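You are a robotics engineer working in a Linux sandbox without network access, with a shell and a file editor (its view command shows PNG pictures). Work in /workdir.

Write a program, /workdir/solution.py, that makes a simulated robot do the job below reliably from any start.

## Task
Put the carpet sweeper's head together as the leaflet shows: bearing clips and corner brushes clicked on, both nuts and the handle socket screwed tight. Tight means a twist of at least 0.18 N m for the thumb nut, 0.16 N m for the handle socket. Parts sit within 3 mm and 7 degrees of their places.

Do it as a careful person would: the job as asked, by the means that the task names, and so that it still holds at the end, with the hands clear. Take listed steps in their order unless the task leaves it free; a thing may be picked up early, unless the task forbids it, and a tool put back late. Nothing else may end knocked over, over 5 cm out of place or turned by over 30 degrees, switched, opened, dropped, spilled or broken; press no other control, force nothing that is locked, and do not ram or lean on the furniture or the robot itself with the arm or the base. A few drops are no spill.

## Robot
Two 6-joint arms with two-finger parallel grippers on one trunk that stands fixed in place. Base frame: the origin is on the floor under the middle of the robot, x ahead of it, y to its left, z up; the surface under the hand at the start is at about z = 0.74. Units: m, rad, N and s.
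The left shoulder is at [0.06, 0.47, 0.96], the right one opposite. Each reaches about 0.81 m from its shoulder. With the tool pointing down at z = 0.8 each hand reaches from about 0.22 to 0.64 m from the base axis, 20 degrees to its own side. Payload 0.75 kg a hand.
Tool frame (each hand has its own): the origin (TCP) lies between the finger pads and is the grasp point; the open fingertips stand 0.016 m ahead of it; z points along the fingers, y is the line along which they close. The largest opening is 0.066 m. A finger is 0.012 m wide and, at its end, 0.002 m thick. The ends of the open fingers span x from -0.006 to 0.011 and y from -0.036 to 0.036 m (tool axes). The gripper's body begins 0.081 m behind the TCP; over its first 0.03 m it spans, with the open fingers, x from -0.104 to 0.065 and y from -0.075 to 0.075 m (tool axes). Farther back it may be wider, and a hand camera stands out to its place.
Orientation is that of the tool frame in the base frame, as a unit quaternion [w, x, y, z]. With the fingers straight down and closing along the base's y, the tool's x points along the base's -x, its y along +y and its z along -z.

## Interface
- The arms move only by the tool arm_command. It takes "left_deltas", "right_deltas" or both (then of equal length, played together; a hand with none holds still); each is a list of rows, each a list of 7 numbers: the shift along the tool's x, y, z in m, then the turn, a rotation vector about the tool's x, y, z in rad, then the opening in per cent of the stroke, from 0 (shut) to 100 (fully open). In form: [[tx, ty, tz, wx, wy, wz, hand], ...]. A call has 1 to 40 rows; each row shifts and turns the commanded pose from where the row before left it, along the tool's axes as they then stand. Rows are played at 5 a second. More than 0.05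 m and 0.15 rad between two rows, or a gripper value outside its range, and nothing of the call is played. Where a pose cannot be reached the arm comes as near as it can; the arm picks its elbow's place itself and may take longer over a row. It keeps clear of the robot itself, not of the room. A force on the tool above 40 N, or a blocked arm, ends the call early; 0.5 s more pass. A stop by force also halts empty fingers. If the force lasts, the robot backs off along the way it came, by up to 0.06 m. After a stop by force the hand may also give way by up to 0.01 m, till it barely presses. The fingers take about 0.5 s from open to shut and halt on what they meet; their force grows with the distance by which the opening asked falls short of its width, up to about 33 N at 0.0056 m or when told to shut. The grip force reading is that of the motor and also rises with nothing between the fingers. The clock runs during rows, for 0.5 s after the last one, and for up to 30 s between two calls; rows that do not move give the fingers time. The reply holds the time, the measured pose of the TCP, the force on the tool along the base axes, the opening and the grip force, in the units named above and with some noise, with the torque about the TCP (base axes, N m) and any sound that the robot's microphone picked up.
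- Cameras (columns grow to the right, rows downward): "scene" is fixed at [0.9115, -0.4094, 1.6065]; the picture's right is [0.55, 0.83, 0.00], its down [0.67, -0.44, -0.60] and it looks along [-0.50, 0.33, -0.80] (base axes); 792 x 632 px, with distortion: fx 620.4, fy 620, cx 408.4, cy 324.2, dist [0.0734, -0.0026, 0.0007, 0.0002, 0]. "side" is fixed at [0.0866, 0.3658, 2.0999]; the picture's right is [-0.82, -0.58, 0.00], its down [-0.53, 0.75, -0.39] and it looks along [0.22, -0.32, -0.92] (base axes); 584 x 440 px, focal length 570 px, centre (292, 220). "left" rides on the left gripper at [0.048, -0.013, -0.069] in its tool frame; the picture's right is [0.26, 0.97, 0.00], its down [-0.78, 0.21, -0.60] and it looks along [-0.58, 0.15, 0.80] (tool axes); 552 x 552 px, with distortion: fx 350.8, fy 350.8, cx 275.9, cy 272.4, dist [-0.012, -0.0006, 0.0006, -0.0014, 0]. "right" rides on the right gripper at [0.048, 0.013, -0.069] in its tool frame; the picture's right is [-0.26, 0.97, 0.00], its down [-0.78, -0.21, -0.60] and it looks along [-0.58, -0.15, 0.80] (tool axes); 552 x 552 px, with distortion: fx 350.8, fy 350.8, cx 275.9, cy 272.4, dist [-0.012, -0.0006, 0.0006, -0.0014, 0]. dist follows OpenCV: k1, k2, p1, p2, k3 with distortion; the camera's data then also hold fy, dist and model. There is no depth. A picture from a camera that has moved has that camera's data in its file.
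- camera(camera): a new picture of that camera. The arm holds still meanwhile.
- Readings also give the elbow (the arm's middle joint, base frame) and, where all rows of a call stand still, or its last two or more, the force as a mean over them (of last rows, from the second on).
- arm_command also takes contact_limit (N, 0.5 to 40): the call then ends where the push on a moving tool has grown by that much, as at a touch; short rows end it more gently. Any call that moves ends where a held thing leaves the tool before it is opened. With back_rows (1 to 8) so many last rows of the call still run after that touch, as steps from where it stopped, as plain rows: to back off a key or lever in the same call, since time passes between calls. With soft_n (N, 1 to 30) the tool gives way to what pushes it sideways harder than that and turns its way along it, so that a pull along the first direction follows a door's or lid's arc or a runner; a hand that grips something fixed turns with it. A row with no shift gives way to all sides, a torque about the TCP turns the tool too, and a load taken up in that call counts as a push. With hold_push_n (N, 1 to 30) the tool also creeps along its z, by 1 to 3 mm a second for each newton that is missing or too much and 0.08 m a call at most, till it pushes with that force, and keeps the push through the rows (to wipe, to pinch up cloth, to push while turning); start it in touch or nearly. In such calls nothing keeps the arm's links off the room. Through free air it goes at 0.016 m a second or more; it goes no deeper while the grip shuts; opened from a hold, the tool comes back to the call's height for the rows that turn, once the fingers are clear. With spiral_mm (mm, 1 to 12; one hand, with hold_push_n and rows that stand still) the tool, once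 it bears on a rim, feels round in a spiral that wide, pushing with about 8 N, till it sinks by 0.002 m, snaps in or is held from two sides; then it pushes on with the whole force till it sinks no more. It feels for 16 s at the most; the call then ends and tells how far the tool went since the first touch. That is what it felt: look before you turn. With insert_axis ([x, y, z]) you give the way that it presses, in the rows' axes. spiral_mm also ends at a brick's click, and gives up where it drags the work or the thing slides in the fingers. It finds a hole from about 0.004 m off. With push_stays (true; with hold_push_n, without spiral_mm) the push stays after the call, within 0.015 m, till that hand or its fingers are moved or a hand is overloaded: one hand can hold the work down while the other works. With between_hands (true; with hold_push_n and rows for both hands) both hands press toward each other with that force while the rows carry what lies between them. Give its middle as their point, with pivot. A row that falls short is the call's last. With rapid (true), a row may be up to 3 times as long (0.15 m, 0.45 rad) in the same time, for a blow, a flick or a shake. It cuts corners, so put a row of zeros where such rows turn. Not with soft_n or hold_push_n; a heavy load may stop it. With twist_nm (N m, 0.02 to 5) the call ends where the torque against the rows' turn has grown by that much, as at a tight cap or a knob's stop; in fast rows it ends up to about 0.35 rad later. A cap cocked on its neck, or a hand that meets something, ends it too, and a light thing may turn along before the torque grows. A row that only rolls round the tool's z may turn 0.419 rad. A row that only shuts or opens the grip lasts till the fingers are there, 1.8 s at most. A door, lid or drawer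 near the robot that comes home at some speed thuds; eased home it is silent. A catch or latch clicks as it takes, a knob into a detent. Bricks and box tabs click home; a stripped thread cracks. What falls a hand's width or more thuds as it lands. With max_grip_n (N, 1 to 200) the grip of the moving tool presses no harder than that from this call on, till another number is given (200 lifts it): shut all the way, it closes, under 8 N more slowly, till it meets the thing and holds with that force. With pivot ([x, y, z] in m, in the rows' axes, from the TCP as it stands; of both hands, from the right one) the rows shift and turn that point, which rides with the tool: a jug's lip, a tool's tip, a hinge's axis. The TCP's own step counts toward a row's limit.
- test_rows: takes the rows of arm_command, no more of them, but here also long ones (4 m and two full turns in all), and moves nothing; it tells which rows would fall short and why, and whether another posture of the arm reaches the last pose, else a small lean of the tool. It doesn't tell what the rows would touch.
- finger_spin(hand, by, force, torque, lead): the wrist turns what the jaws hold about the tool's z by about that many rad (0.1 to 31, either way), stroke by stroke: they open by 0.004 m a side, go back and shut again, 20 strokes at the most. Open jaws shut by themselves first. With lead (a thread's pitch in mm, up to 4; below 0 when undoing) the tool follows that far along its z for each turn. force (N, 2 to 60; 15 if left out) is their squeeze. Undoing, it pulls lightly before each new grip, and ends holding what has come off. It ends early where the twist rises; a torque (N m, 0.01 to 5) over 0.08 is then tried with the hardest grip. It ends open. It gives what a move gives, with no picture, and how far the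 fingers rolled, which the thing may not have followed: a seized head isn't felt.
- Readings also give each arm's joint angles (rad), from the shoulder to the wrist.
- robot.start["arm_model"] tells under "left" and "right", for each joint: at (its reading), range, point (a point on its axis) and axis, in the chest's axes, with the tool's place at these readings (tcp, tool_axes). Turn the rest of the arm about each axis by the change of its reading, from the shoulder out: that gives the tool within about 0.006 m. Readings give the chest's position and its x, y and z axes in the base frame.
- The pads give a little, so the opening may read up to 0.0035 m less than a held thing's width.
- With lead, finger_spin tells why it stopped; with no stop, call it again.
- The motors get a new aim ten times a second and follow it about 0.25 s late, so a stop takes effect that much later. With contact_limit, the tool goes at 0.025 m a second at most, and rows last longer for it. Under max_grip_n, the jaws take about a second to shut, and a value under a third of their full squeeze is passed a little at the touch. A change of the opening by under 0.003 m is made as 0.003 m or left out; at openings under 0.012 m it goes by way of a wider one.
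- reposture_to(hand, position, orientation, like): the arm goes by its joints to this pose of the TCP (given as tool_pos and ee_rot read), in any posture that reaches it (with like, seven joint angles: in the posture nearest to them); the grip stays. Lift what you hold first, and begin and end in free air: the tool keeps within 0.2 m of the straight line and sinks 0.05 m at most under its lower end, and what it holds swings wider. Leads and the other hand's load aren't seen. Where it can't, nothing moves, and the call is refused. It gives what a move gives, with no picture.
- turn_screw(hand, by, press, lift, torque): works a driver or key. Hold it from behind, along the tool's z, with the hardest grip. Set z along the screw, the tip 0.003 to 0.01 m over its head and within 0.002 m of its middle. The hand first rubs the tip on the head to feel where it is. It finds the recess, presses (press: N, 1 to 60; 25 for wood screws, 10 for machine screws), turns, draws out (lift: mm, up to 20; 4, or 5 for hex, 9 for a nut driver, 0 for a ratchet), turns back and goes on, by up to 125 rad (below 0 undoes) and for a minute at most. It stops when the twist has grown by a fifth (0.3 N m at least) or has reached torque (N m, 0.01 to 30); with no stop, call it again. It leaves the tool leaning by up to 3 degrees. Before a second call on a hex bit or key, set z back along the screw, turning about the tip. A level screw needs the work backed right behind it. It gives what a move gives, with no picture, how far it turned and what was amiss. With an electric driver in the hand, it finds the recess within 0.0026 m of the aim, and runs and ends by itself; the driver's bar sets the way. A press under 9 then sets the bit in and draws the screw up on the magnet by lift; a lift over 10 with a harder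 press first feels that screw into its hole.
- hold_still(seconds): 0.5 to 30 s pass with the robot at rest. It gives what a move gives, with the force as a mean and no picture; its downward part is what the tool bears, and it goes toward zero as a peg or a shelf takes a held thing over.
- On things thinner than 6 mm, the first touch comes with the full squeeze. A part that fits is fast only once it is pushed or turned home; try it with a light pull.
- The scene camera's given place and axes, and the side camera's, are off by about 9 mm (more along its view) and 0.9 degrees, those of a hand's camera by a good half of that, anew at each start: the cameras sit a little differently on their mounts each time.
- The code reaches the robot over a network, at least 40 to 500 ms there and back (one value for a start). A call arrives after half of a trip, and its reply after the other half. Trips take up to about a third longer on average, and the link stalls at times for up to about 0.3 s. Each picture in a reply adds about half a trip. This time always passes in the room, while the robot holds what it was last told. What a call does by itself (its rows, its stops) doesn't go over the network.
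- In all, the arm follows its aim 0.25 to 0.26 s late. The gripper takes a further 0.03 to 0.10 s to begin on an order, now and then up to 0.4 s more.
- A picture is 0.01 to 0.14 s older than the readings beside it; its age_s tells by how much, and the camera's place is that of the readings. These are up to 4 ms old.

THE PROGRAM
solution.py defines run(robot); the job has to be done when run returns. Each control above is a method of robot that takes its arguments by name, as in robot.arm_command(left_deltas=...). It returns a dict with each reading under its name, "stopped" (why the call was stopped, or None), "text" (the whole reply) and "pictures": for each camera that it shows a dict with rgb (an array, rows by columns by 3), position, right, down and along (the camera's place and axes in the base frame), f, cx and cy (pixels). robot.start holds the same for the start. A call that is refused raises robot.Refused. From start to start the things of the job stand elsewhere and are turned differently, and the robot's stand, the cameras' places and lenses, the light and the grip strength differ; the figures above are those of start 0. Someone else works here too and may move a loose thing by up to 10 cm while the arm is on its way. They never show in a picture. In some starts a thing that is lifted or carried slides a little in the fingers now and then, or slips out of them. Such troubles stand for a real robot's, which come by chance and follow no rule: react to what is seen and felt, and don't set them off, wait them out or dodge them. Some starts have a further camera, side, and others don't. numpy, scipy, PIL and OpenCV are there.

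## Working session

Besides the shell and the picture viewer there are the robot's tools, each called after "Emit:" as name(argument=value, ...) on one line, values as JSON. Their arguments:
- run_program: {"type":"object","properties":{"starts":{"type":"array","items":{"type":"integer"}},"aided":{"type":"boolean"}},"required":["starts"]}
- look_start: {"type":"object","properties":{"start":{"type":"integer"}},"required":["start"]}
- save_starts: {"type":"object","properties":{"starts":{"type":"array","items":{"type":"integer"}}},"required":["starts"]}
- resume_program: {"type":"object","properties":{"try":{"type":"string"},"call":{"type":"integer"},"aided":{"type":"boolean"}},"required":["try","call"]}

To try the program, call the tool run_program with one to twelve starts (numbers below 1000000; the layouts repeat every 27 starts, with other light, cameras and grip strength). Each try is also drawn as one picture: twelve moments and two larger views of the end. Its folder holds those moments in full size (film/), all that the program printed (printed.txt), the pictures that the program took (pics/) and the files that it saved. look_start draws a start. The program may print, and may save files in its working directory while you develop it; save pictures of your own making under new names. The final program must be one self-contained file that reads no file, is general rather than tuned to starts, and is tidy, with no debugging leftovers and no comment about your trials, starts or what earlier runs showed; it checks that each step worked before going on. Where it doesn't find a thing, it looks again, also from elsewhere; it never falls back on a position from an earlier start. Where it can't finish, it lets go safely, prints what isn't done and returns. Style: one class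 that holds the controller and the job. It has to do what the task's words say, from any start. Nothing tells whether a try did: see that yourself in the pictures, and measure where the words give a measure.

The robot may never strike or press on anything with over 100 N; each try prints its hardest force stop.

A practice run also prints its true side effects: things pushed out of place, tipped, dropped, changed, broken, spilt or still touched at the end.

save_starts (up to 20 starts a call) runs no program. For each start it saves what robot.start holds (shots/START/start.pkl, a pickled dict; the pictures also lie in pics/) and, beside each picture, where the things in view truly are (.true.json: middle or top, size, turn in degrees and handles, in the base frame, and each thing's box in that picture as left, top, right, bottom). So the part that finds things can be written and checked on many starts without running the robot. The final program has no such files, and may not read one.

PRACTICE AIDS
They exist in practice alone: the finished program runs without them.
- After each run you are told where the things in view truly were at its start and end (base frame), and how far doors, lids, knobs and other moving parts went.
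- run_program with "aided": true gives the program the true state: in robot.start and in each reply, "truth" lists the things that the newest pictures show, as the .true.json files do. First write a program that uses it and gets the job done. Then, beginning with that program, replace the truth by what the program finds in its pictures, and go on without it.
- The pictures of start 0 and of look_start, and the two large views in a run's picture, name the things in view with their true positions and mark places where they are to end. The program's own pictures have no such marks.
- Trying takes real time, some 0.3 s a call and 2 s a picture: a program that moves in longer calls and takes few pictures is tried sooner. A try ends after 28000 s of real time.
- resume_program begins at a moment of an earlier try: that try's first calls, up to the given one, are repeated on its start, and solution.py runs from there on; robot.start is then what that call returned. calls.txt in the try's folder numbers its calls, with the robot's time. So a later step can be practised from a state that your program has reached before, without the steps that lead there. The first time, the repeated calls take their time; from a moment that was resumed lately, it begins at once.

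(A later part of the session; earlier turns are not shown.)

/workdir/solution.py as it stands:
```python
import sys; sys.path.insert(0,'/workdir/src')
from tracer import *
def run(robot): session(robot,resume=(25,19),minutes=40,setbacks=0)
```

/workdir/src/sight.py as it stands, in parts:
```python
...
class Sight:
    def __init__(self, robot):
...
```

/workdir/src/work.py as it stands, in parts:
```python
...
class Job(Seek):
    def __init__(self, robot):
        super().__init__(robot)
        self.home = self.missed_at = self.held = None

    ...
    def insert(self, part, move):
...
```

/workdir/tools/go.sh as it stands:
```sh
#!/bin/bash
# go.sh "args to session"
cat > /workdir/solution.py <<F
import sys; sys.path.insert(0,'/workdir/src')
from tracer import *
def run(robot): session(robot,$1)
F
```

```bash
cd /workdir; cat > tools/build.py <<'E'
"""Joins the modules into one file with one class for controller and job."""
import re,sys
ORDER='kin shapes models vision belief detect sight motion plan seek work'.split()
TITLE=dict(kin='Geometry and the arms',shapes='Shapes',models='The sweeper and its board, in mm',vision='Pictures',belief='What is known of all poses',detect='Finding parts',sight='The robot and its job')
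PART=dict(sight='Seeing',motion='Moving',plan='Choosing grips and places',seek='Searching',work='The job')
HEAD=open('/workdir/src/head.txt').read()
top,body,init=[],[],[]
for m in ORDER:
    s=open(f'/workdir/src/{m}.py').read()
    s=re.sub(r'^(import|from) .*\n','',s,flags=re.M)
    s=re.sub(r'^ *self\.told = .*\n','',s,flags=re.M)
    if m in PART:
        s,c=re.split(r'^class (?:Sight|Motion|Plan|Seek|Job)\b.*\n',s,flags=re.M)
        i=re.match(r'    def __init__.*\n((?:        .*\n)+)\n',c)
        if i: init.append(i[1].replace('        super().__init__(robot)\n','')); c=c[i.end():]
        body.append(f'    # {PART[m]}\n\n'+c.strip('\n'))
    if m=='kin': s=re.sub(r'\n\n(?=def |UPPER)','\n\n\n',s)
    if s.strip(): top.append((f'# ---- {TITLE[m]}\n\n' if m in TITLE else '')+s.strip('\n'))
cls='class Job:\n    """The controller of the two arms, and the job."""\n\n    def __init__(self, robot):\n'+''.join(init)+'\n'+'\n\n'.join(body)
open(sys.argv[1] if len(sys.argv)>1 else '/workdir/solution.py','w').write(HEAD+'\n\n'+'\n\n\n'.join(top+[cls,'def run(robot):\n    Job(robot).run()'])+'\n')
E
cat > src/head.txt <<'E'
"""Puts the head of a carpet sweeper together.

All things are known by their shapes. The hand cameras lay these on the edges in their pictures, and a Kalman filter
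keeps the poses of the board, the parts, the cameras and the soft arms. Poses are 4 x 4 matrices in the axes of the
board, with the origin on the mat under the middle of the sweeper's frame. The board is slid to where the right arm
reaches all seats from above, the parts are fitted in the order of the leaflet, and the board is slid back.
"""
import collections
import contextlib
import copy
import itertools
import math

import cv2
import numpy as np
from scipy.linalg import block_diag
from scipy.spatial import ConvexHull
from scipy.spatial.transform import Rotation
E
python tools/build.py /tmp/built.py && wc /tmp/built.py && python -c "
import sys; sys.path.insert(0,'/tmp'); import built; print('ok')"; python -m pyflakes /tmp/built.py 2>&1 | head; for r in runs/00* runs/01* runs/02[0-2]* runs/024* runs/02[6-9]* runs/03[01]*; do rm -rf $r/pics $r/snap/[0-9]*.pkl; done; du -sh runs
tools/go.sh "minutes=100,setbacks=7"
```

```text
  1916  12799 100229 /tmp/built.py
ok
python3.13: No module named pyflakes
2.5G	runs
```

Emit:
run_program(starts=[101,102,103,104,106,109,110,111,114,116], aided=true)

```text
start 101: the program ran to its end; ended at 1652 s after 1066 calls; force stops 0; side effects: none; picture: runs/033_start101/film.png
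truly, at the start (base frame, m): brush roller middle [0.62, -0.335, 0.773], turned 0.0 degrees; sweeper wheel middle [0.529, -0.245, 0.773], turned 0.0 degrees; sweeper wheel middle [0.529, -0.303, 0.773], turned 0.0 degrees; fluff pan middle [0.422, 0.315, 0.771], turned -90.0 degrees; brush comb middle [0.415, 0.135, 0.771], turned -90.0 degrees; sweeper wheel middle [0.529, -0.361, 0.773], turned 0.0 degrees; sweeper wheel middle [0.529, -0.419, 0.773], turned 0.0 degrees; fluff pan middle [0.303, 0.392, 0.768], turned 83.0 degrees; brush comb middle [0.355, 0.135, 0.771], turned -90.0 degrees; sweeper hood middle [0.585, 0.316, 0.772], turned 94.0 degrees; handle yoke middle [0.415, -0.085, 0.775], turned 0.0 degrees; bearing clip middle [0.464, -0.247, 0.752], turned 90.0 degrees; corner brush middle [0.314, -0.343, 0.757], turned -29.0 degrees; thumb nut middle [0.363, 0.031, 0.755], turned 99.0 degrees; bearing clip middle [0.388, -0.33, 0.752], turned -4.0 degrees; corner brush middle [0.373, -0.413, 0.759], turned 87.0 degrees
truly, at the end (base frame, m): brush roller middle [0.557, -0.027, 0.775], turned 0.0 degrees; sweeper wheel middle [0.59, 0.057, 0.775], turned -2.0 degrees; sweeper wheel middle [0.526, 0.058, 0.775], turned 0.0 degrees; fluff pan middle [0.505, -0.026, 0.783], turned 90.0 degrees; brush comb middle [0.584, -0.028, 0.785], turned -91.0 degrees; sweeper wheel middle [0.589, -0.113, 0.775], turned -1.0 degrees; sweeper wheel middle [0.524, -0.112, 0.775], turned -1.0 degrees; fluff pan middle [0.607, -0.027, 0.783], turned 89.0 degrees; brush comb middle [0.531, -0.027, 0.785], turned -90.0 degrees; sweeper hood middle [0.556, -0.028, 0.799], turned -90.0 degrees; handle yoke middle [0.557, -0.028, 0.841], turned 90.0 degrees; bearing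 clip middle [0.558, 0.044, 0.79], turned 90.0 degrees; corner brush middle [0.479, 0.1, 0.774], turned -62.0 degrees; thumb nut middle [0.478, -0.027, 0.839], turned -53.0 degrees; bearing clip middle [0.557, -0.099, 0.79], turned 90.0 degrees; corner brush middle [0.476, -0.154, 0.774], turned 100.0 degrees
Setback: an arm fell short.
Setback: an arm fell short.

start 102: the program ran to its end; ended at 469 s after 289 calls; force stops 0; side effects: none; picture: runs/033_start102/film.png
truly, at the start (base frame, m): brush roller middle [0.67, -0.285, 0.773], turned 0.0 degrees; sweeper wheel middle [0.579, -0.195, 0.773], turned 0.0 degrees; sweeper wheel middle [0.579, -0.253, 0.773], turned 0.0 degrees; fluff pan middle [0.472, 0.365, 0.771], turned -90.0 degrees; brush comb middle [0.465, 0.185, 0.771], turned -90.0 degrees; sweeper wheel middle [0.579, -0.311, 0.773], turned 0.0 degrees; sweeper wheel middle [0.579, -0.369, 0.773], turned 0.0 degrees; fluff pan middle [0.402, 0.365, 0.771], turned -90.0 degrees; brush comb middle [0.405, 0.185, 0.771], turned -90.0 degrees; sweeper hood middle [0.62, 0.325, 0.772], turned -90.0 degrees; handle yoke middle [0.465, -0.035, 0.775], turned 0.0 degrees; bearing clip middle [0.484, -0.23, 0.752], turned -34.0 degrees; corner brush middle [0.39, -0.292, 0.759], turned -70.0 degrees; thumb nut middle [0.361, 0.003, 0.749], turned 79.0 degrees; bearing clip middle [0.724, -0.259, 0.752], turned -106.0 degrees; corner brush middle [0.503, -0.307, 0.759], turned -155.0 degrees
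truly, at the end (base frame, m): brush roller middle [0.67, -0.285, 0.773], turned 0.0 degrees; sweeper wheel middle [0.58, -0.195, 0.773], turned 0.0 degrees; sweeper wheel middle [0.58, -0.253, 0.773], turned 0.0 degrees; fluff pan middle [0.472, 0.365, 0.771], turned -90.0 degrees; brush comb middle [0.465, 0.185, 0.771], turned -90.0 degrees; sweeper wheel middle [0.58, -0.311, 0.773], turned 0.0 degrees; sweeper wheel middle [0.58, -0.369, 0.773], turned 0.0 degrees; fluff pan middle [0.552, 0.192, 0.771], turned 0.0 degrees; brush comb middle [0.405, 0.185, 0.771], turned -90.0 degrees; sweeper hood middle [0.62, 0.325, 0.772], turned -90.0 degrees; handle yoke middle [0.465, -0.035, 0.775], turned 0.0 degrees; bearing clip middle [0.484, -0.23, 0.752], turned -34.0 degrees; corner brush middle [0.512, -0.168, 0.759], turned -159.0 degrees; thumb nut middle [0.441, -0.177, 0.755], turned 7.0 degrees; bearing clip middle [0.724, -0.259, 0.752], turned -106.0 degrees; corner brush middle [0.503, -0.307, 0.759], turned -155.0 degrees
Setback: no way to bring the clip to its seat.
Setback: no way to bring the clip to its seat.
Setback: no way to bring the clip to its seat.
Setback: no way to bring the clip to its seat.
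Setback: no way to bring the clip to its seat.
Setback: no way to bring the clip to its seat.
Setback: no way to bring the clip to its seat.

start 103: the program ran to its end; ended at 893 s after 569 calls; force stops 0; side effects: none; picture: runs/033_start103/film.png
truly, at the start (base frame, m): brush roller middle [0.62, -0.285, 0.773], turned 0.0 degrees; sweeper wheel middle [0.529, -0.195, 0.773], turned 0.0 degrees; sweeper wheel middle [0.529, -0.253, 0.773], turned 0.0 degrees; fluff pan middle [0.432, 0.421, 0.771], turned 83.0 degrees; brush comb middle [0.415, 0.185, 0.771], turned -90.0 degrees; sweeper wheel middle [0.529, -0.311, 0.773], turned 0.0 degrees; sweeper wheel middle [0.529, -0.369, 0.773], turned 0.0 degrees; fluff pan middle [0.334, 0.354, 0.771], turned 58.0 degrees; brush comb middle [0.355, 0.185, 0.771], turned -90.0 degrees; sweeper hood middle [0.57, 0.325, 0.772], turned -90.0 degrees; handle yoke middle [0.415, -0.035, 0.775], turned 0.0 degrees; bearing clip middle [0.471, -0.219, 0.752], turned -47.0 degrees; corner brush middle [0.354, -0.281, 0.759], turned 113.0 degrees; thumb nut middle [0.311, 0.18, 0.749], turned 140.0 degrees; bearing clip middle [0.471, -0.254, 0.752], turned -58.0 degrees; corner brush middle [0.371, -0.364, 0.759], turned 133.0 degrees
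truly, at the end (base frame, m): brush roller middle [0.451, -0.148, 0.775], turned -6.0 degrees; sweeper wheel middle [0.492, -0.067, 0.775], turned -6.0 degrees; sweeper wheel middle [0.429, -0.06, 0.775], turned -7.0 degrees; fluff pan middle [0.501, -0.155, 0.783], turned 84.0 degrees; brush comb middle [0.478, -0.151, 0.785], turned 84.0 degrees; sweeper wheel middle [0.473, -0.237, 0.775], turned -17.0 degrees; sweeper wheel middle [0.41, -0.229, 0.775], turned -7.0 degrees; fluff pan middle [0.4, -0.143, 0.783], turned -96.0 degrees; brush comb middle [0.425, -0.145, 0.785], turned -96.0 degrees; sweeper hood middle [0.497, 0.149, 0.772], turned -97.0 degrees; handle yoke middle [0.301, -0.19, 0.775], turned -7.0 degrees; bearing clip middle [0.443, -0.219, 0.79], turned 84.0 degrees; corner brush middle [0.214, -0.392, 0.759], turned -15.0 degrees; thumb nut middle [0.329, -0.071, 0.755], turned -74.0 degrees; bearing clip middle [0.459, -0.077, 0.79], turned -96.0 degrees; corner brush middle [0.264, -0.505, 0.759], turned 64.0 degrees
Setback: the brush is not where it was.
Setback: no way to bring the brush to its seat.
Setback: no way to bring the brush to its seat.
Setback: no way to bring the brush to its seat.
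Setback: no way to bring the brush to its seat.
Setback: no way to bring the brush to its seat.
Setback: no way to bring the brush to its seat.

start 104: the program ran to its end; ended at 687 s after 485 calls; force stops 0; side effects: none; picture: runs/033_start104/film.png
truly, at the start (base frame, m): brush roller middle [0.62, -0.335, 0.773], turned 0.0 degrees; sweeper wheel middle [0.529, -0.245, 0.773], turned 0.0 degrees; sweeper wheel middle [0.529, -0.303, 0.773], turned 0.0 degrees; fluff pan middle [0.422, 0.315, 0.771], turned -90.0 degrees; brush comb middle [0.415, 0.135, 0.771], turned -90.0 degrees; sweeper wheel middle [0.529, -0.361, 0.773], turned 0.0 degrees; sweeper wheel middle [0.529, -0.419, 0.773], turned 0.0 degrees; fluff pan middle [0.329, 0.322, 0.771], turned 85.0 degrees; brush comb middle [0.355, 0.135, 0.771], turned -90.0 degrees; sweeper hood middle [0.554, 0.257, 0.772], turned 93.0 degrees; handle yoke middle [0.415, -0.085, 0.775], turned 0.0 degrees; bearing clip middle [0.552, -0.195, 0.752], turned 160.0 degrees; corner brush middle [0.335, -0.219, 0.759], turned -90.0 degrees; thumb nut middle [0.337, 0.026, 0.755], turned -64.0 degrees; bearing clip middle [0.395, -0.29, 0.752], turned -180.0 degrees; corner brush middle [0.392, -0.476, 0.756], turned -145.0 degrees
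truly, at the end (base frame, m): brush roller middle [0.478, -0.2, 0.775], turned -1.0 degrees; sweeper wheel middle [0.511, -0.116, 0.775], turned -1.0 degrees; sweeper wheel middle [0.447, -0.115, 0.775], turned -1.0 degrees; fluff pan middle [0.347, 0.142, 0.771], turned -91.0 degrees; brush comb middle [0.337, -0.038, 0.771], turned -91.0 degrees; sweeper wheel middle [0.508, -0.286, 0.775], turned -1.0 degrees; sweeper wheel middle [0.445, -0.285, 0.775], turned -1.0 degrees; fluff pan middle [0.283, 0.138, 0.771], turned -91.0 degrees; brush comb middle [0.277, -0.036, 0.771], turned -91.0 degrees; sweeper hood middle [0.478, 0.082, 0.772], turned 92.0 degrees; handle yoke middle [0.333, -0.257, 0.775], turned -1.0 degrees; bearing clip middle [0.479, -0.129, 0.79], turned 89.0 degrees; corner brush middle [0.359, -0.536, 0.759], turned -105.0 degrees; thumb nut middle [0.299, -0.399, 0.755], turned -98.0 degrees; bearing clip middle [0.477, -0.272, 0.79], turned 89.0 degrees; corner brush middle [0.369, -0.4, 0.759], turned 90.0 degrees
Setback: no way to bring the pan to its seat.
Setback: no way to bring the pan to its seat.
Setback: no way to bring the pan to its seat.
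Setback: no way to bring the pan to its seat.
Setback: no way to bring the pan to its seat.
Setback: no way to bring the pan to its seat.
Setback: no way to bring the pan to its seat.

start 106: the program ran to its end; ended at 457 s after 309 calls; force stops 0; side effects: none; picture: runs/033_start106/film.png
truly, at the start (base frame, m): brush roller middle [0.57, -0.335, 0.773], turned 0.0 degrees; sweeper wheel middle [0.479, -0.245, 0.773], turned 0.0 degrees; sweeper wheel middle [0.479, -0.303, 0.773], turned 0.0 degrees; fluff pan middle [0.372, 0.315, 0.771], turned -90.0 degrees; brush comb middle [0.365, 0.135, 0.771], turned -90.0 degrees; sweeper wheel middle [0.479, -0.361, 0.773], turned 0.0 degrees; sweeper wheel middle [0.479, -0.419, 0.773], turned 0.0 degrees; fluff pan middle [0.302, 0.315, 0.771], turned -90.0 degrees; brush comb middle [0.305, 0.135, 0.771], turned -90.0 degrees; sweeper hood middle [0.52, 0.275, 0.772], turned -90.0 degrees; handle yoke middle [0.365, -0.085, 0.775], turned 0.0 degrees; bearing clip middle [0.361, -0.237, 0.752], turned -174.0 degrees; corner brush middle [0.364, -0.471, 0.757], turned 100.0 degrees; thumb nut middle [0.305, -0.015, 0.755], turned -90.0 degrees; bearing clip middle [0.53, -0.2, 0.752], turned 114.0 degrees; corner brush middle [0.425, -0.474, 0.756], turned -110.0 degrees
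truly, at the end (base frame, m): brush roller middle [0.478, -0.202, 0.775], turned 0.0 degrees; sweeper wheel middle [0.446, -0.422, 0.773], turned 0.0 degrees; sweeper wheel middle [0.445, -0.48, 0.773], turned 0.0 degrees; fluff pan middle [0.343, 0.139, 0.771], turned -90.0 degrees; brush comb middle [0.335, -0.041, 0.771], turned -90.0 degrees; sweeper wheel middle [0.445, -0.538, 0.773], turned 0.0 degrees; sweeper wheel middle [0.445, -0.596, 0.773], turned 0.0 degrees; fluff pan middle [0.421, -0.035, 0.771], turned 0.0 degrees; brush comb middle [0.275, -0.04, 0.771], turned -90.0 degrees; sweeper hood middle [0.491, 0.098, 0.772], turned -90.0 degrees; handle yoke middle [0.333, -0.261, 0.775], turned 0.0 degrees; bearing clip middle [0.327, -0.413, 0.752], turned -175.0 degrees; corner brush middle [0.346, -0.491, 0.759], turned -169.0 degrees; thumb nut middle [0.388, -0.379, 0.755], turned 106.0 degrees; bearing clip middle [0.478, -0.131, 0.79], turned 90.0 degrees; corner brush middle [0.305, -0.571, 0.759], turned -177.0 degrees
Setback: no way to bring the clip to its seat.
Setback: no way to bring the clip to its seat.
Setback: no way to bring the clip to its seat.
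Setback: no way to bring the clip to its seat.
Setback: no way to bring the clip to its seat.
Setback: no way to bring the clip to its seat.
Setback: no way to bring the clip to its seat.

start 109: the program ran to its end; ended at 1689 s after 1180 calls; force stops 0; side effects: none; picture: runs/033_start109/film.png
truly, at the start (base frame, m): brush roller middle [0.62, -0.285, 0.773], turned 0.0 degrees; sweeper wheel middle [0.529, -0.195, 0.773], turned 0.0 degrees; sweeper wheel middle [0.529, -0.253, 0.773], turned 0.0 degrees; fluff pan middle [0.36, 0.315, 0.771], turned -180.0 degrees; brush comb middle [0.415, 0.185, 0.771], turned -90.0 degrees; sweeper wheel middle [0.529, -0.311, 0.773], turned 0.0 degrees; sweeper wheel middle [0.529, -0.369, 0.773], turned 0.0 degrees; fluff pan middle [0.363, 0.452, 0.771], turned 97.0 degrees; brush comb middle [0.355, 0.185, 0.771], turned -90.0 degrees; sweeper hood middle [0.57, 0.325, 0.772], turned -90.0 degrees; handle yoke middle [0.415, -0.035, 0.775], turned 0.0 degrees; bearing clip middle [0.672, -0.258, 0.752], turned 76.0 degrees; corner brush middle [0.31, -0.235, 0.756], turned -77.0 degrees; thumb nut middle [0.438, 0.088, 0.755], turned 11.0 degrees; bearing clip middle [0.438, -0.209, 0.752], turned 159.0 degrees; corner brush middle [0.455, -0.349, 0.759], turned 84.0 degrees
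truly, at the end (base frame, m): brush roller middle [0.557, 0.023, 0.775], turned 0.0 degrees; sweeper wheel middle [0.589, 0.108, 0.775], turned -1.0 degrees; sweeper wheel middle [0.525, 0.108, 0.775], turned -180.0 degrees; fluff pan middle [0.609, 0.024, 0.783], turned 90.0 degrees; brush comb middle [0.585, 0.023, 0.785], turned 90.0 degrees; sweeper wheel middle [0.589, -0.061, 0.775], turned 0.0 degrees; sweeper wheel middle [0.526, -0.061, 0.775], turned 0.0 degrees; fluff pan middle [0.507, 0.025, 0.783], turned 91.0 degrees; brush comb middle [0.53, 0.023, 0.785], turned -90.0 degrees; sweeper hood middle [0.556, 0.024, 0.799], turned -90.0 degrees; handle yoke middle [0.556, 0.023, 0.841], turned 90.0 degrees; bearing clip middle [0.557, 0.095, 0.79], turned -90.0 degrees; corner brush middle [0.477, 0.15, 0.774], turned 39.0 degrees; thumb nut middle [0.637, 0.024, 0.839], turned -171.0 degrees; bearing clip middle [0.557, -0.048, 0.79], turned 90.0 degrees; corner brush middle [0.477, -0.104, 0.774], turned -3.0 degrees
Setback: the socket does not sit right.
Setback: the socket does not sit right.
Setback: the socket does not sit right.
Setback: the socket does not sit right.
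Setback: the socket does not sit right.
Setback: the socket does not sit right.

start 110: the program ran to its end; ended at 1552 s after 1044 calls; force stops 0; side effects: none; picture: runs/033_start110/film.png
truly, at the start (base frame, m): brush roller middle [0.67, -0.335, 0.773], turned 0.0 degrees; sweeper wheel middle [0.579, -0.245, 0.773], turned 0.0 degrees; sweeper wheel middle [0.579, -0.303, 0.773], turned 0.0 degrees; fluff pan middle [0.472, 0.315, 0.771], turned -90.0 degrees; brush comb middle [0.465, 0.135, 0.771], turned -90.0 degrees; sweeper wheel middle [0.579, -0.361, 0.773], turned 0.0 degrees; sweeper wheel middle [0.579, -0.419, 0.773], turned 0.0 degrees; fluff pan middle [0.356, 0.354, 0.768], turned -95.0 degrees; brush comb middle [0.405, 0.135, 0.771], turned -90.0 degrees; sweeper hood middle [0.62, 0.275, 0.772], turned -90.0 degrees; handle yoke middle [0.465, -0.085, 0.775], turned 0.0 degrees; bearing clip middle [0.49, -0.255, 0.762], turned -90.0 degrees; corner brush middle [0.457, -0.387, 0.759], turned 38.0 degrees; thumb nut middle [0.363, -0.063, 0.751], turned 83.0 degrees; bearing clip middle [0.471, -0.228, 0.752], turned 77.0 degrees; corner brush middle [0.417, -0.46, 0.759], turned 13.0 degrees
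truly, at the end (base frame, m): brush roller middle [0.616, -0.025, 0.775], turned -1.0 degrees; sweeper wheel middle [0.65, 0.06, 0.775], turned -2.0 degrees; sweeper wheel middle [0.586, 0.061, 0.775], turned -1.0 degrees; fluff pan middle [0.564, -0.023, 0.783], turned 89.0 degrees; brush comb middle [0.643, -0.024, 0.785], turned -91.0 degrees; sweeper wheel middle [0.646, -0.11, 0.775], turned -1.0 degrees; sweeper wheel middle [0.582, -0.108, 0.775], turned -1.0 degrees; fluff pan middle [0.667, -0.026, 0.783], turned -92.0 degrees; brush comb middle [0.588, -0.024, 0.785], turned -91.0 degrees; sweeper hood middle [0.615, -0.025, 0.799], turned 89.0 degrees; handle yoke middle [0.615, -0.024, 0.841], turned 89.0 degrees; bearing clip middle [0.617, 0.047, 0.79], turned 89.0 degrees; corner brush middle [0.533, -0.149, 0.774], turned 36.0 degrees; thumb nut middle [0.696, -0.026, 0.839], turned 38.0 degrees; corner brush middle [0.538, 0.105, 0.774], turned -47.0 degrees; thumb nut middle [0.536, -0.022, 0.839], turned 167.0 degrees

start 111: the program ran to its end; ended at 1927 s after 1087 calls; force stops 1, the hardest at 40 N; side effects: none; picture: runs/033_start111/film.png
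truly, at the start (base frame, m): brush roller middle [0.57, -0.285, 0.773], turned 0.0 degrees; sweeper wheel middle [0.479, -0.195, 0.773], turned 0.0 degrees; sweeper wheel middle [0.479, -0.253, 0.773], turned 0.0 degrees; fluff pan middle [0.372, 0.365, 0.771], turned -90.0 degrees; brush comb middle [0.365, 0.185, 0.771], turned -90.0 degrees; sweeper wheel middle [0.479, -0.311, 0.773], turned 0.0 degrees; sweeper wheel middle [0.479, -0.369, 0.773], turned 0.0 degrees; fluff pan middle [0.302, 0.365, 0.771], turned -90.0 degrees; brush comb middle [0.305, 0.185, 0.771], turned -90.0 degrees; sweeper hood middle [0.52, 0.325, 0.772], turned -90.0 degrees; handle yoke middle [0.365, -0.035, 0.775], turned 0.0 degrees; bearing clip middle [0.426, -0.182, 0.752], turned 175.0 degrees; corner brush middle [0.295, -0.294, 0.759], turned 25.0 degrees; thumb nut middle [0.272, 0.041, 0.755], turned -177.0 degrees; bearing clip middle [0.587, -0.16, 0.752], turned 63.0 degrees; corner brush middle [0.277, -0.386, 0.759], turned 114.0 degrees
truly, at the end (base frame, m): brush roller middle [0.512, 0.016, 0.775], turned 0.0 degrees; sweeper wheel middle [0.544, 0.101, 0.775], turned -1.0 degrees; sweeper wheel middle [0.48, 0.101, 0.775], turned 0.0 degrees; fluff pan middle [0.46, 0.016, 0.783], turned -90.0 degrees; brush comb middle [0.539, 0.016, 0.785], turned 90.0 degrees; sweeper wheel middle [0.543, -0.069, 0.775], turned 0.0 degrees; sweeper wheel middle [0.48, -0.069, 0.775], turned 0.0 degrees; fluff pan middle [0.562, 0.014, 0.783], turned -90.0 degrees; brush comb middle [0.484, 0.017, 0.785], turned -90.0 degrees; sweeper hood middle [0.511, 0.017, 0.799], turned -90.0 degrees; handle yoke middle [0.511, 0.016, 0.841], turned 90.0 degrees; bearing clip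 middle [0.512, 0.088, 0.79], turned -90.0 degrees; corner brush middle [0.432, 0.143, 0.774], turned 131.0 degrees; thumb nut middle [0.592, 0.016, 0.839], turned 151.0 degrees; bearing clip middle [0.512, -0.055, 0.79], turned 90.0 degrees; corner brush middle [0.432, -0.111, 0.774], turned 144.0 degrees
Setback: the clip was missed.

start 114: the program ran to its end; ended at 1490 s after 1048 calls; force stops 0; side effects: none; picture: runs/033_start114/film.png
truly, at the start (base frame, m): brush roller middle [0.62, -0.385, 0.773], turned 0.0 degrees; sweeper wheel middle [0.529, -0.295, 0.773], turned 0.0 degrees; sweeper wheel middle [0.529, -0.353, 0.773], turned 0.0 degrees; fluff pan middle [0.422, 0.265, 0.771], turned -90.0 degrees; brush comb middle [0.415, 0.085, 0.771], turned -90.0 degrees; sweeper wheel middle [0.529, -0.411, 0.773], turned 0.0 degrees; sweeper wheel middle [0.529, -0.469, 0.773], turned 0.0 degrees; fluff pan middle [0.352, 0.265, 0.771], turned -90.0 degrees; brush comb middle [0.355, 0.085, 0.771], turned -90.0 degrees; sweeper hood middle [0.57, 0.225, 0.772], turned -90.0 degrees; handle yoke middle [0.415, -0.135, 0.775], turned 0.0 degrees; bearing clip middle [0.531, -0.245, 0.752], turned -123.0 degrees; corner brush middle [0.348, -0.297, 0.759], turned 3.0 degrees; thumb nut middle [0.311, -0.005, 0.749], turned -16.0 degrees; bearing clip middle [0.403, -0.258, 0.752], turned 137.0 degrees; corner brush middle [0.311, -0.418, 0.756], turned -120.0 degrees
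truly, at the end (base frame, m): brush roller middle [0.561, -0.078, 0.775], turned -1.0 degrees; sweeper wheel middle [0.594, 0.006, 0.775], turned 0.0 degrees; sweeper wheel middle [0.529, 0.007, 0.775], turned 0.0 degrees; fluff pan middle [0.508, -0.077, 0.783], turned -90.0 degrees; brush comb middle [0.587, -0.079, 0.785], turned -91.0 degrees; sweeper wheel middle [0.591, -0.164, 0.775], turned -1.0 degrees; sweeper wheel middle [0.527, -0.163, 0.775], turned -1.0 degrees; fluff pan middle [0.611, -0.08, 0.783], turned -91.0 degrees; brush comb middle [0.533, -0.077, 0.785], turned -91.0 degrees; sweeper hood middle [0.561, -0.079, 0.799], turned 89.0 degrees; handle yoke middle [0.56, -0.079, 0.841], turned 89.0 degrees; bearing clip middle [0.56, -0.15, 0.79], turned 90.0 degrees; corner brush middle [0.482, 0.05, 0.774], turned -147.0 degrees; thumb nut middle [0.481, -0.077, 0.839], turned -35.0 degrees; bearing clip middle [0.562, -0.007, 0.79], turned 90.0 degrees; corner brush middle [0.479, -0.204, 0.774], turned -59.0 degrees
Setback: the brush is not where it was.

start 116: the program ran to its end; ended at 1747 s after 1099 calls; force stops 0; side effects: none; picture: runs/033_start116/film.png
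truly, at the start (base frame, m): brush roller middle [0.62, -0.385, 0.773], turned 0.0 degrees; sweeper wheel middle [0.529, -0.295, 0.773], turned 0.0 degrees; sweeper wheel middle [0.529, -0.353, 0.773], turned 0.0 degrees; fluff pan middle [0.422, 0.265, 0.771], turned -90.0 degrees; brush comb middle [0.415, 0.085, 0.771], turned -90.0 degrees; sweeper wheel middle [0.529, -0.411, 0.773], turned 0.0 degrees; sweeper wheel middle [0.529, -0.469, 0.773], turned 0.0 degrees; fluff pan middle [0.362, 0.279, 0.771], turned 92.0 degrees; brush comb middle [0.355, 0.085, 0.771], turned -90.0 degrees; sweeper hood middle [0.57, 0.225, 0.772], turned -90.0 degrees; handle yoke middle [0.415, -0.135, 0.775], turned 0.0 degrees; bearing clip middle [0.463, -0.272, 0.752], turned 163.0 degrees; corner brush middle [0.348, -0.296, 0.759], turned -58.0 degrees; thumb nut middle [0.303, 0.245, 0.747], turned -55.0 degrees; bearing clip middle [0.571, -0.245, 0.752], turned 138.0 degrees; corner brush middle [0.442, -0.482, 0.759], turned 142.0 degrees
truly, at the end (base frame, m): brush roller middle [0.554, -0.067, 0.775], turned 0.0 degrees; sweeper wheel middle [0.587, 0.019, 0.775], turned 0.0 degrees; sweeper wheel middle [0.522, 0.019, 0.775], turned 0.0 degrees; fluff pan middle [0.605, -0.066, 0.783], turned 90.0 degrees; brush comb middle [0.581, -0.065, 0.785], turned -90.0 degrees; sweeper wheel middle [0.587, -0.15, 0.775], turned 0.0 degrees; sweeper wheel middle [0.522, -0.151, 0.775], turned 0.0 degrees; fluff pan middle [0.502, -0.065, 0.783], turned 90.0 degrees; brush comb middle [0.528, -0.066, 0.785], turned -90.0 degrees; sweeper hood middle [0.553, -0.066, 0.799], turned -90.0 degrees; handle yoke middle [0.554, -0.065, 0.841], turned 90.0 degrees; bearing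 clip middle [0.555, 0.006, 0.79], turned 90.0 degrees; corner brush middle [0.474, 0.062, 0.774], turned -54.0 degrees; thumb nut middle [0.635, -0.065, 0.839], turned 37.0 degrees; bearing clip middle [0.555, -0.137, 0.79], turned 90.0 degrees; corner brush middle [0.475, -0.192, 0.774], turned 99.0 degrees
Setback: the socket does not sit right.
Setback: the socket does not sit right.
Setback: the socket does not sit right.
```

```bash
cd /workdir; for d in runs/033_*; do echo "## $d $(grep '== ' $d/trace.txt | tail -1)"; grep "TROUBLE\|Error\|Interrupt" $d/trace.txt | sed 's/  */ /g' | cut -c1-200 | tail -9; done
```

```text
## runs/033_start101 1066  1652  == finished
 670 1049 TROUBLE an arm fell short
 926 1437 TROUBLE an arm fell short
## runs/033_start102  289   468  an.py", line 121, in plan | raise Trouble(f'no way to bring the {part.kind} to its seat') | motion.Trouble: no way to bring the clip to its seat |  | During handling of the above exception, another exception occurred: |  | Traceback (most recent call last): | b,i+1,G['n']),f'snap/step{i+1}.pkl'); say('== step',i+1,'call',G['n']) | File "/workdir/src/work.py", line 403, in persist | action(*details) | File "/workdir/src/work.py", line 344, in tidy | move = self.plan(part, KINDS[part.kind].seats[0], later) | if G['setbacks']<0: raise KeyboardInterrupt('too many') | KeyboardInterrupt: too many | 
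 143 263 TROUBLE no way to bring the clip to its seat
 165 291 TROUBLE no way to bring the clip to its seat
 187 322 TROUBLE no way to bring the clip to its seat
 207 352 TROUBLE no way to bring the clip to its seat
 227 383 TROUBLE no way to bring the clip to its seat
 247 409 TROUBLE no way to bring the clip to its seat
 269 438 TROUBLE no way to bring the clip to its seat
 289 468 TROUBLE no way to bring the clip to its seat
 289 468 an.py", line 121, in plan | raise Trouble(f'no way to bring the {part.kind} to its seat') | motion.Trouble: no way to bring the clip to its seat | | During handling of the above exception, an
## runs/033_start103  569   893   | File "/workdir/src/plan.py", line 121, in plan | raise Trouble(f'no way to bring the {part.kind} to its seat') | motion.Trouble: no way to bring the brush to its seat |  | During handling of the above exception, another exception occurred: |  | Traceback (most recent call last): | b,i+1,G['n']),f'snap/step{i+1}.pkl'); say('== step',i+1,'call',G['n']) | File "/workdir/src/work.py", line 403, in persist | action(*details) | File "/workdir/src/work.py", line 357, in install | move = self.plan(part, seat) | if G['setbacks']<0: raise KeyboardInterrupt('too many') | KeyboardInterrupt: too many | 
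 546 861 TROUBLE the brush is not where it was
 557 879 TROUBLE no way to bring the brush to its seat
 559 882 TROUBLE no way to bring the brush to its seat
 561 884 TROUBLE no way to bring the brush to its seat
 563 886 TROUBLE no way to bring the brush to its seat
 565 888 TROUBLE no way to bring the brush to its seat
 567 890 TROUBLE no way to bring the brush to its seat
 569 893 TROUBLE no way to bring the brush to its seat
 569 893 | File "/workdir/src/plan.py", line 121, in plan | raise Trouble(f'no way to bring the {part.kind} to its seat') | motion.Trouble: no way to bring the brush to its seat | | During handling of
## runs/033_start104  485   687  ): | File "/workdir/src/plan.py", line 121, in plan | raise Trouble(f'no way to bring the {part.kind} to its seat') | motion.Trouble: no way to bring the pan to its seat |  | During handling of the above exception, another exception occurred: |  | Traceback (most recent call last): | b,i+1,G['n']),f'snap/step{i+1}.pkl'); say('== step',i+1,'call',G['n']) | File "/workdir/src/work.py", line 403, in persist | action(*details) | File "/workdir/src/work.py", line 357, in install | move = self.plan(part, seat) | if G['setbacks']<0: raise KeyboardInterrupt('too many') | KeyboardInterrupt: too many | 
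 470 672 TROUBLE no way to bring the pan to its seat
 473 677 TROUBLE no way to bring the pan to its seat
 475 678 TROUBLE no way to bring the pan to its seat
 477 680 TROUBLE no way to bring the pan to its seat
 479 682 TROUBLE no way to bring the pan to its seat
 481 684 TROUBLE no way to bring the pan to its seat
 483 685 TROUBLE no way to bring the pan to its seat
 485 687 TROUBLE no way to bring the pan to its seat
 485 687 ): | File "/workdir/src/plan.py", line 121, in plan | raise Trouble(f'no way to bring the {part.kind} to its seat') | motion.Trouble: no way to bring the pan to its seat | | During handling o
## runs/033_start106  309   457  : | File "/workdir/src/plan.py", line 121, in plan | raise Trouble(f'no way to bring the {part.kind} to its seat') | motion.Trouble: no way to bring the clip to its seat |  | During handling of the above exception, another exception occurred: |  | Traceback (most recent call last): | b,i+1,G['n']),f'snap/step{i+1}.pkl'); say('== step',i+1,'call',G['n']) | File "/workdir/src/work.py", line 403, in persist | action(*details) | File "/workdir/src/work.py", line 357, in install | move = self.plan(part, seat) | if G['setbacks']<0: raise KeyboardInterrupt('too many') | KeyboardInterrupt: too many | 
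 294 434 TROUBLE no way to bring the clip to its seat
 297 439 TROUBLE no way to bring the clip to its seat
 299 442 TROUBLE no way to bring the clip to its seat
 301 445 TROUBLE no way to bring the clip to its seat
 303 448 TROUBLE no way to bring the clip to its seat
 305 451 TROUBLE no way to bring the clip to its seat
 307 454 TROUBLE no way to bring the clip to its seat
 309 457 TROUBLE no way to bring the clip to its seat
 309 457 : | File "/workdir/src/plan.py", line 121, in plan | raise Trouble(f'no way to bring the {part.kind} to its seat') | motion.Trouble: no way to bring the clip to its seat | | During handling o
## runs/033_start109 1180  1689  == finished
 975 1467 TROUBLE the socket does not sit right
1006 1497 TROUBLE the socket does not sit right
1034 1526 TROUBLE the socket does not sit right
1064 1555 TROUBLE the socket does not sit right
1093 1584 TROUBLE the socket does not sit right
1121 1611 TROUBLE the socket does not sit right
## runs/033_start110 1044  1552  == finished
## runs/033_start111 1087  1927  == finished
 304 565 TROUBLE the clip was missed
## runs/033_start114 1048  1490  == finished
 118 207 TROUBLE the brush is not where it was
## runs/033_start116 1099  1747  == finished
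 983 1592 TROUBLE the socket does not sit right
1012 1626 TROUBLE the socket does not sit right
1040 1658 TROUBLE the socket does not sit right
```

```bash
cd /workdir; for s in 102 103 104 106; do echo "## $s"; grep "plan \|== \|stock.*:" runs/033_start$s/trace.txt | sed 's/  */ /g; s/\[ /[/g; s/\. / /g; s/\.\]/]/g; s/^ //' | cut -c1-130 | tail -7; done
```

```text
## 102
167 296 plan nut@[-170 -202 7]t0 r>[-170 -202 7] lean 0 0 goal tilt 0 cpu 0.4
189 326 plan nut@[-170 -202 7]t0 r>[-170 -202 7] lean 0 0 goal tilt 0 cpu 0.4
209 356 plan nut@[-169 -202 7]t0 r>[-170 -202 7] lean 0 0 goal tilt 0 cpu 0.4
229 387 plan nut@[-170 -203 7]t0 r>[-162 -194 7] lean 0 0 goal tilt 0 cpu 0.4
249 413 plan nut@[-162 -194 7]t0 r>[-170 -202 7] lean 0 0 goal tilt 0 cpu 0.3
271 442 plan nut@[-169 -202 7]t0 r>[-170 -202 7] lean 0 0 goal tilt 0 cpu 0.4
289 468 an.py", line 121, in plan | raise Trouble(f'no way to bring the {part.kind} to its seat') | motion.Trouble: no way to brin
## 103
495 782 plan comb@[-145 160 23]t1 r>[26 -0 38]SEAT lean 1 0 goal tilt 0 cpu 0.1
519 821 == step 13 call 519
519 821 plan comb@[-205 160 23]t1 r>[-27 -1 38]SEAT lean 1 0 goal tilt 0 cpu 0.1
543 856 == step 14 call 543
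543 856 plan brush@[-162 -218 11]t0 r>[-81 126 26]SEAT lean 0 0 goal tilt 0 cpu 0.4
551 867 stock cpu 0.4 brush[-208 -270 11]:1.33
569 893 | File "/workdir/src/plan.py", line 121, in plan | raise Trouble(f'no way to bring the {part.kind} to its seat') | motion.
## 104
404 595 plan wheel@[-30 -278 25]t0 r>[-32 85 27]SEAT lean 0 0 goal tilt 0 cpu 0.0
426 621 == step 8 call 426
426 621 plan wheel@[-30 -336 25]t0 r>[32 -85 27]SEAT lean 0 0 goal tilt 0 cpu 0.0
449 647 == step 9 call 449
449 647 plan wheel@[-30 -394 25]t0 r>[-33 -85 27]SEAT lean 0 0 goal tilt 0 cpu 0.0
470 672 == step 10 call 470
485 687 ): | File "/workdir/src/plan.py", line 121, in plan | raise Trouble(f'no way to bring the {part.kind} to its seat') | moti
## 106
211 314 plan roller@[60 -310 25]t0 r>[-0 -0 28]SEAT lean 0 0 goal tilt 0 cpu 0.0
232 343 == step 4 call 232
232 343 plan clip@[20 -175 4]t90 r>[54 -178 4] lean 0 0 goal tilt 90 cpu 1.5
252 371 plan clip@[54 -178 4]t90 r>[62 -162 14] lean 45 45 goal tilt 0 cpu 1.1
270 401 plan clip@[62 -163 14]t0 r>[-0 72 42]SEAT lean 0 0 goal tilt 0 cpu 1.3
294 434 == step 5 call 294
309 457 : | File "/workdir/src/plan.py", line 121, in plan | raise Trouble(f'no way to bring the {part.kind} to its seat') | motio
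```

```bash
cd /workdir; ls; wc -l src/*.py; cat tools/go.sh; cat solution.py; cat tools/build.py
```

```text
old
pics
runs
shots
solution.py
src
start0
tools
v
    93 src/belief.py
   125 src/detect.py
    71 src/dev.py
     9 src/devlog.py
   136 src/kin.py
   161 src/models.py
   227 src/motion.py
   121 src/plan.py
    73 src/seek.py
   133 src/shapes.py
   199 src/sight.py
   109 src/tracer.py
   179 src/vision.py
   433 src/work.py
  2069 total
#!/bin/bash
# go.sh "args to session"
cat > /workdir/solution.py <<F
import sys; sys.path.insert(0,'/workdir/src')
from tracer import *
def run(robot): session(robot,$1)
F
import sys; sys.path.insert(0,'/workdir/src')
from tracer import *
def run(robot): session(robot,minutes=100,setbacks=7)
"""Joins the modules into one file with one class for controller and job."""
import re,sys
ORDER='kin shapes models vision belief detect sight motion plan seek work'.split()
TITLE=dict(kin='Geometry and the arms',shapes='Shapes',models='The sweeper and its board, in mm',vision='Pictures',belief='What is known of all poses',detect='Finding parts',sight='The robot and its job')
PART=dict(sight='Seeing',motion='Moving',plan='Choosing grips and places',seek='Searching',work='The job')
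HEAD=open('/workdir/src/head.txt').read()
top,body,init=[],[],[]
for m in ORDER:
    s=open(f'/workdir/src/{m}.py').read()
    s=re.sub(r'^(import|from) .*\n','',s,flags=re.M)
    s=re.sub(r'^ *self\.told = .*\n','',s,flags=re.M)
    if m in PART:
        s,c=re.split(r'^class (?:Sight|Motion|Plan|Seek|Job)\b.*\n',s,flags=re.M)
        i=re.match(r'    def __init__.*\n((?:        .*\n)+)\n',c)
        if i: init.append(i[1].replace('        super().__init__(robot)\n','')); c=c[i.end():]
        body.append(f'    # {PART[m]}\n\n'+c.strip('\n'))
    if m=='kin': s=re.sub(r'\n\n(?=def |UPPER)','\n\n\n',s)
    if s.strip(): top.append((f'# ---- {TITLE[m]}\n\n' if m in TITLE else '')+s.strip('\n'))
cls='class Job:\n    """The controller of the two arms, and the job."""\n\n    def __init__(self, robot):\n'+''.join(init)+'\n'+'\n\n'.join(body)
open(sys.argv[1] if len(sys.argv)>1 else '/workdir/solution.py','w').write(HEAD+'\n\n'+'\n\n\n'.join(top+[cls,'def run(robot):\n    Job(robot).run()'])+'\n')
```

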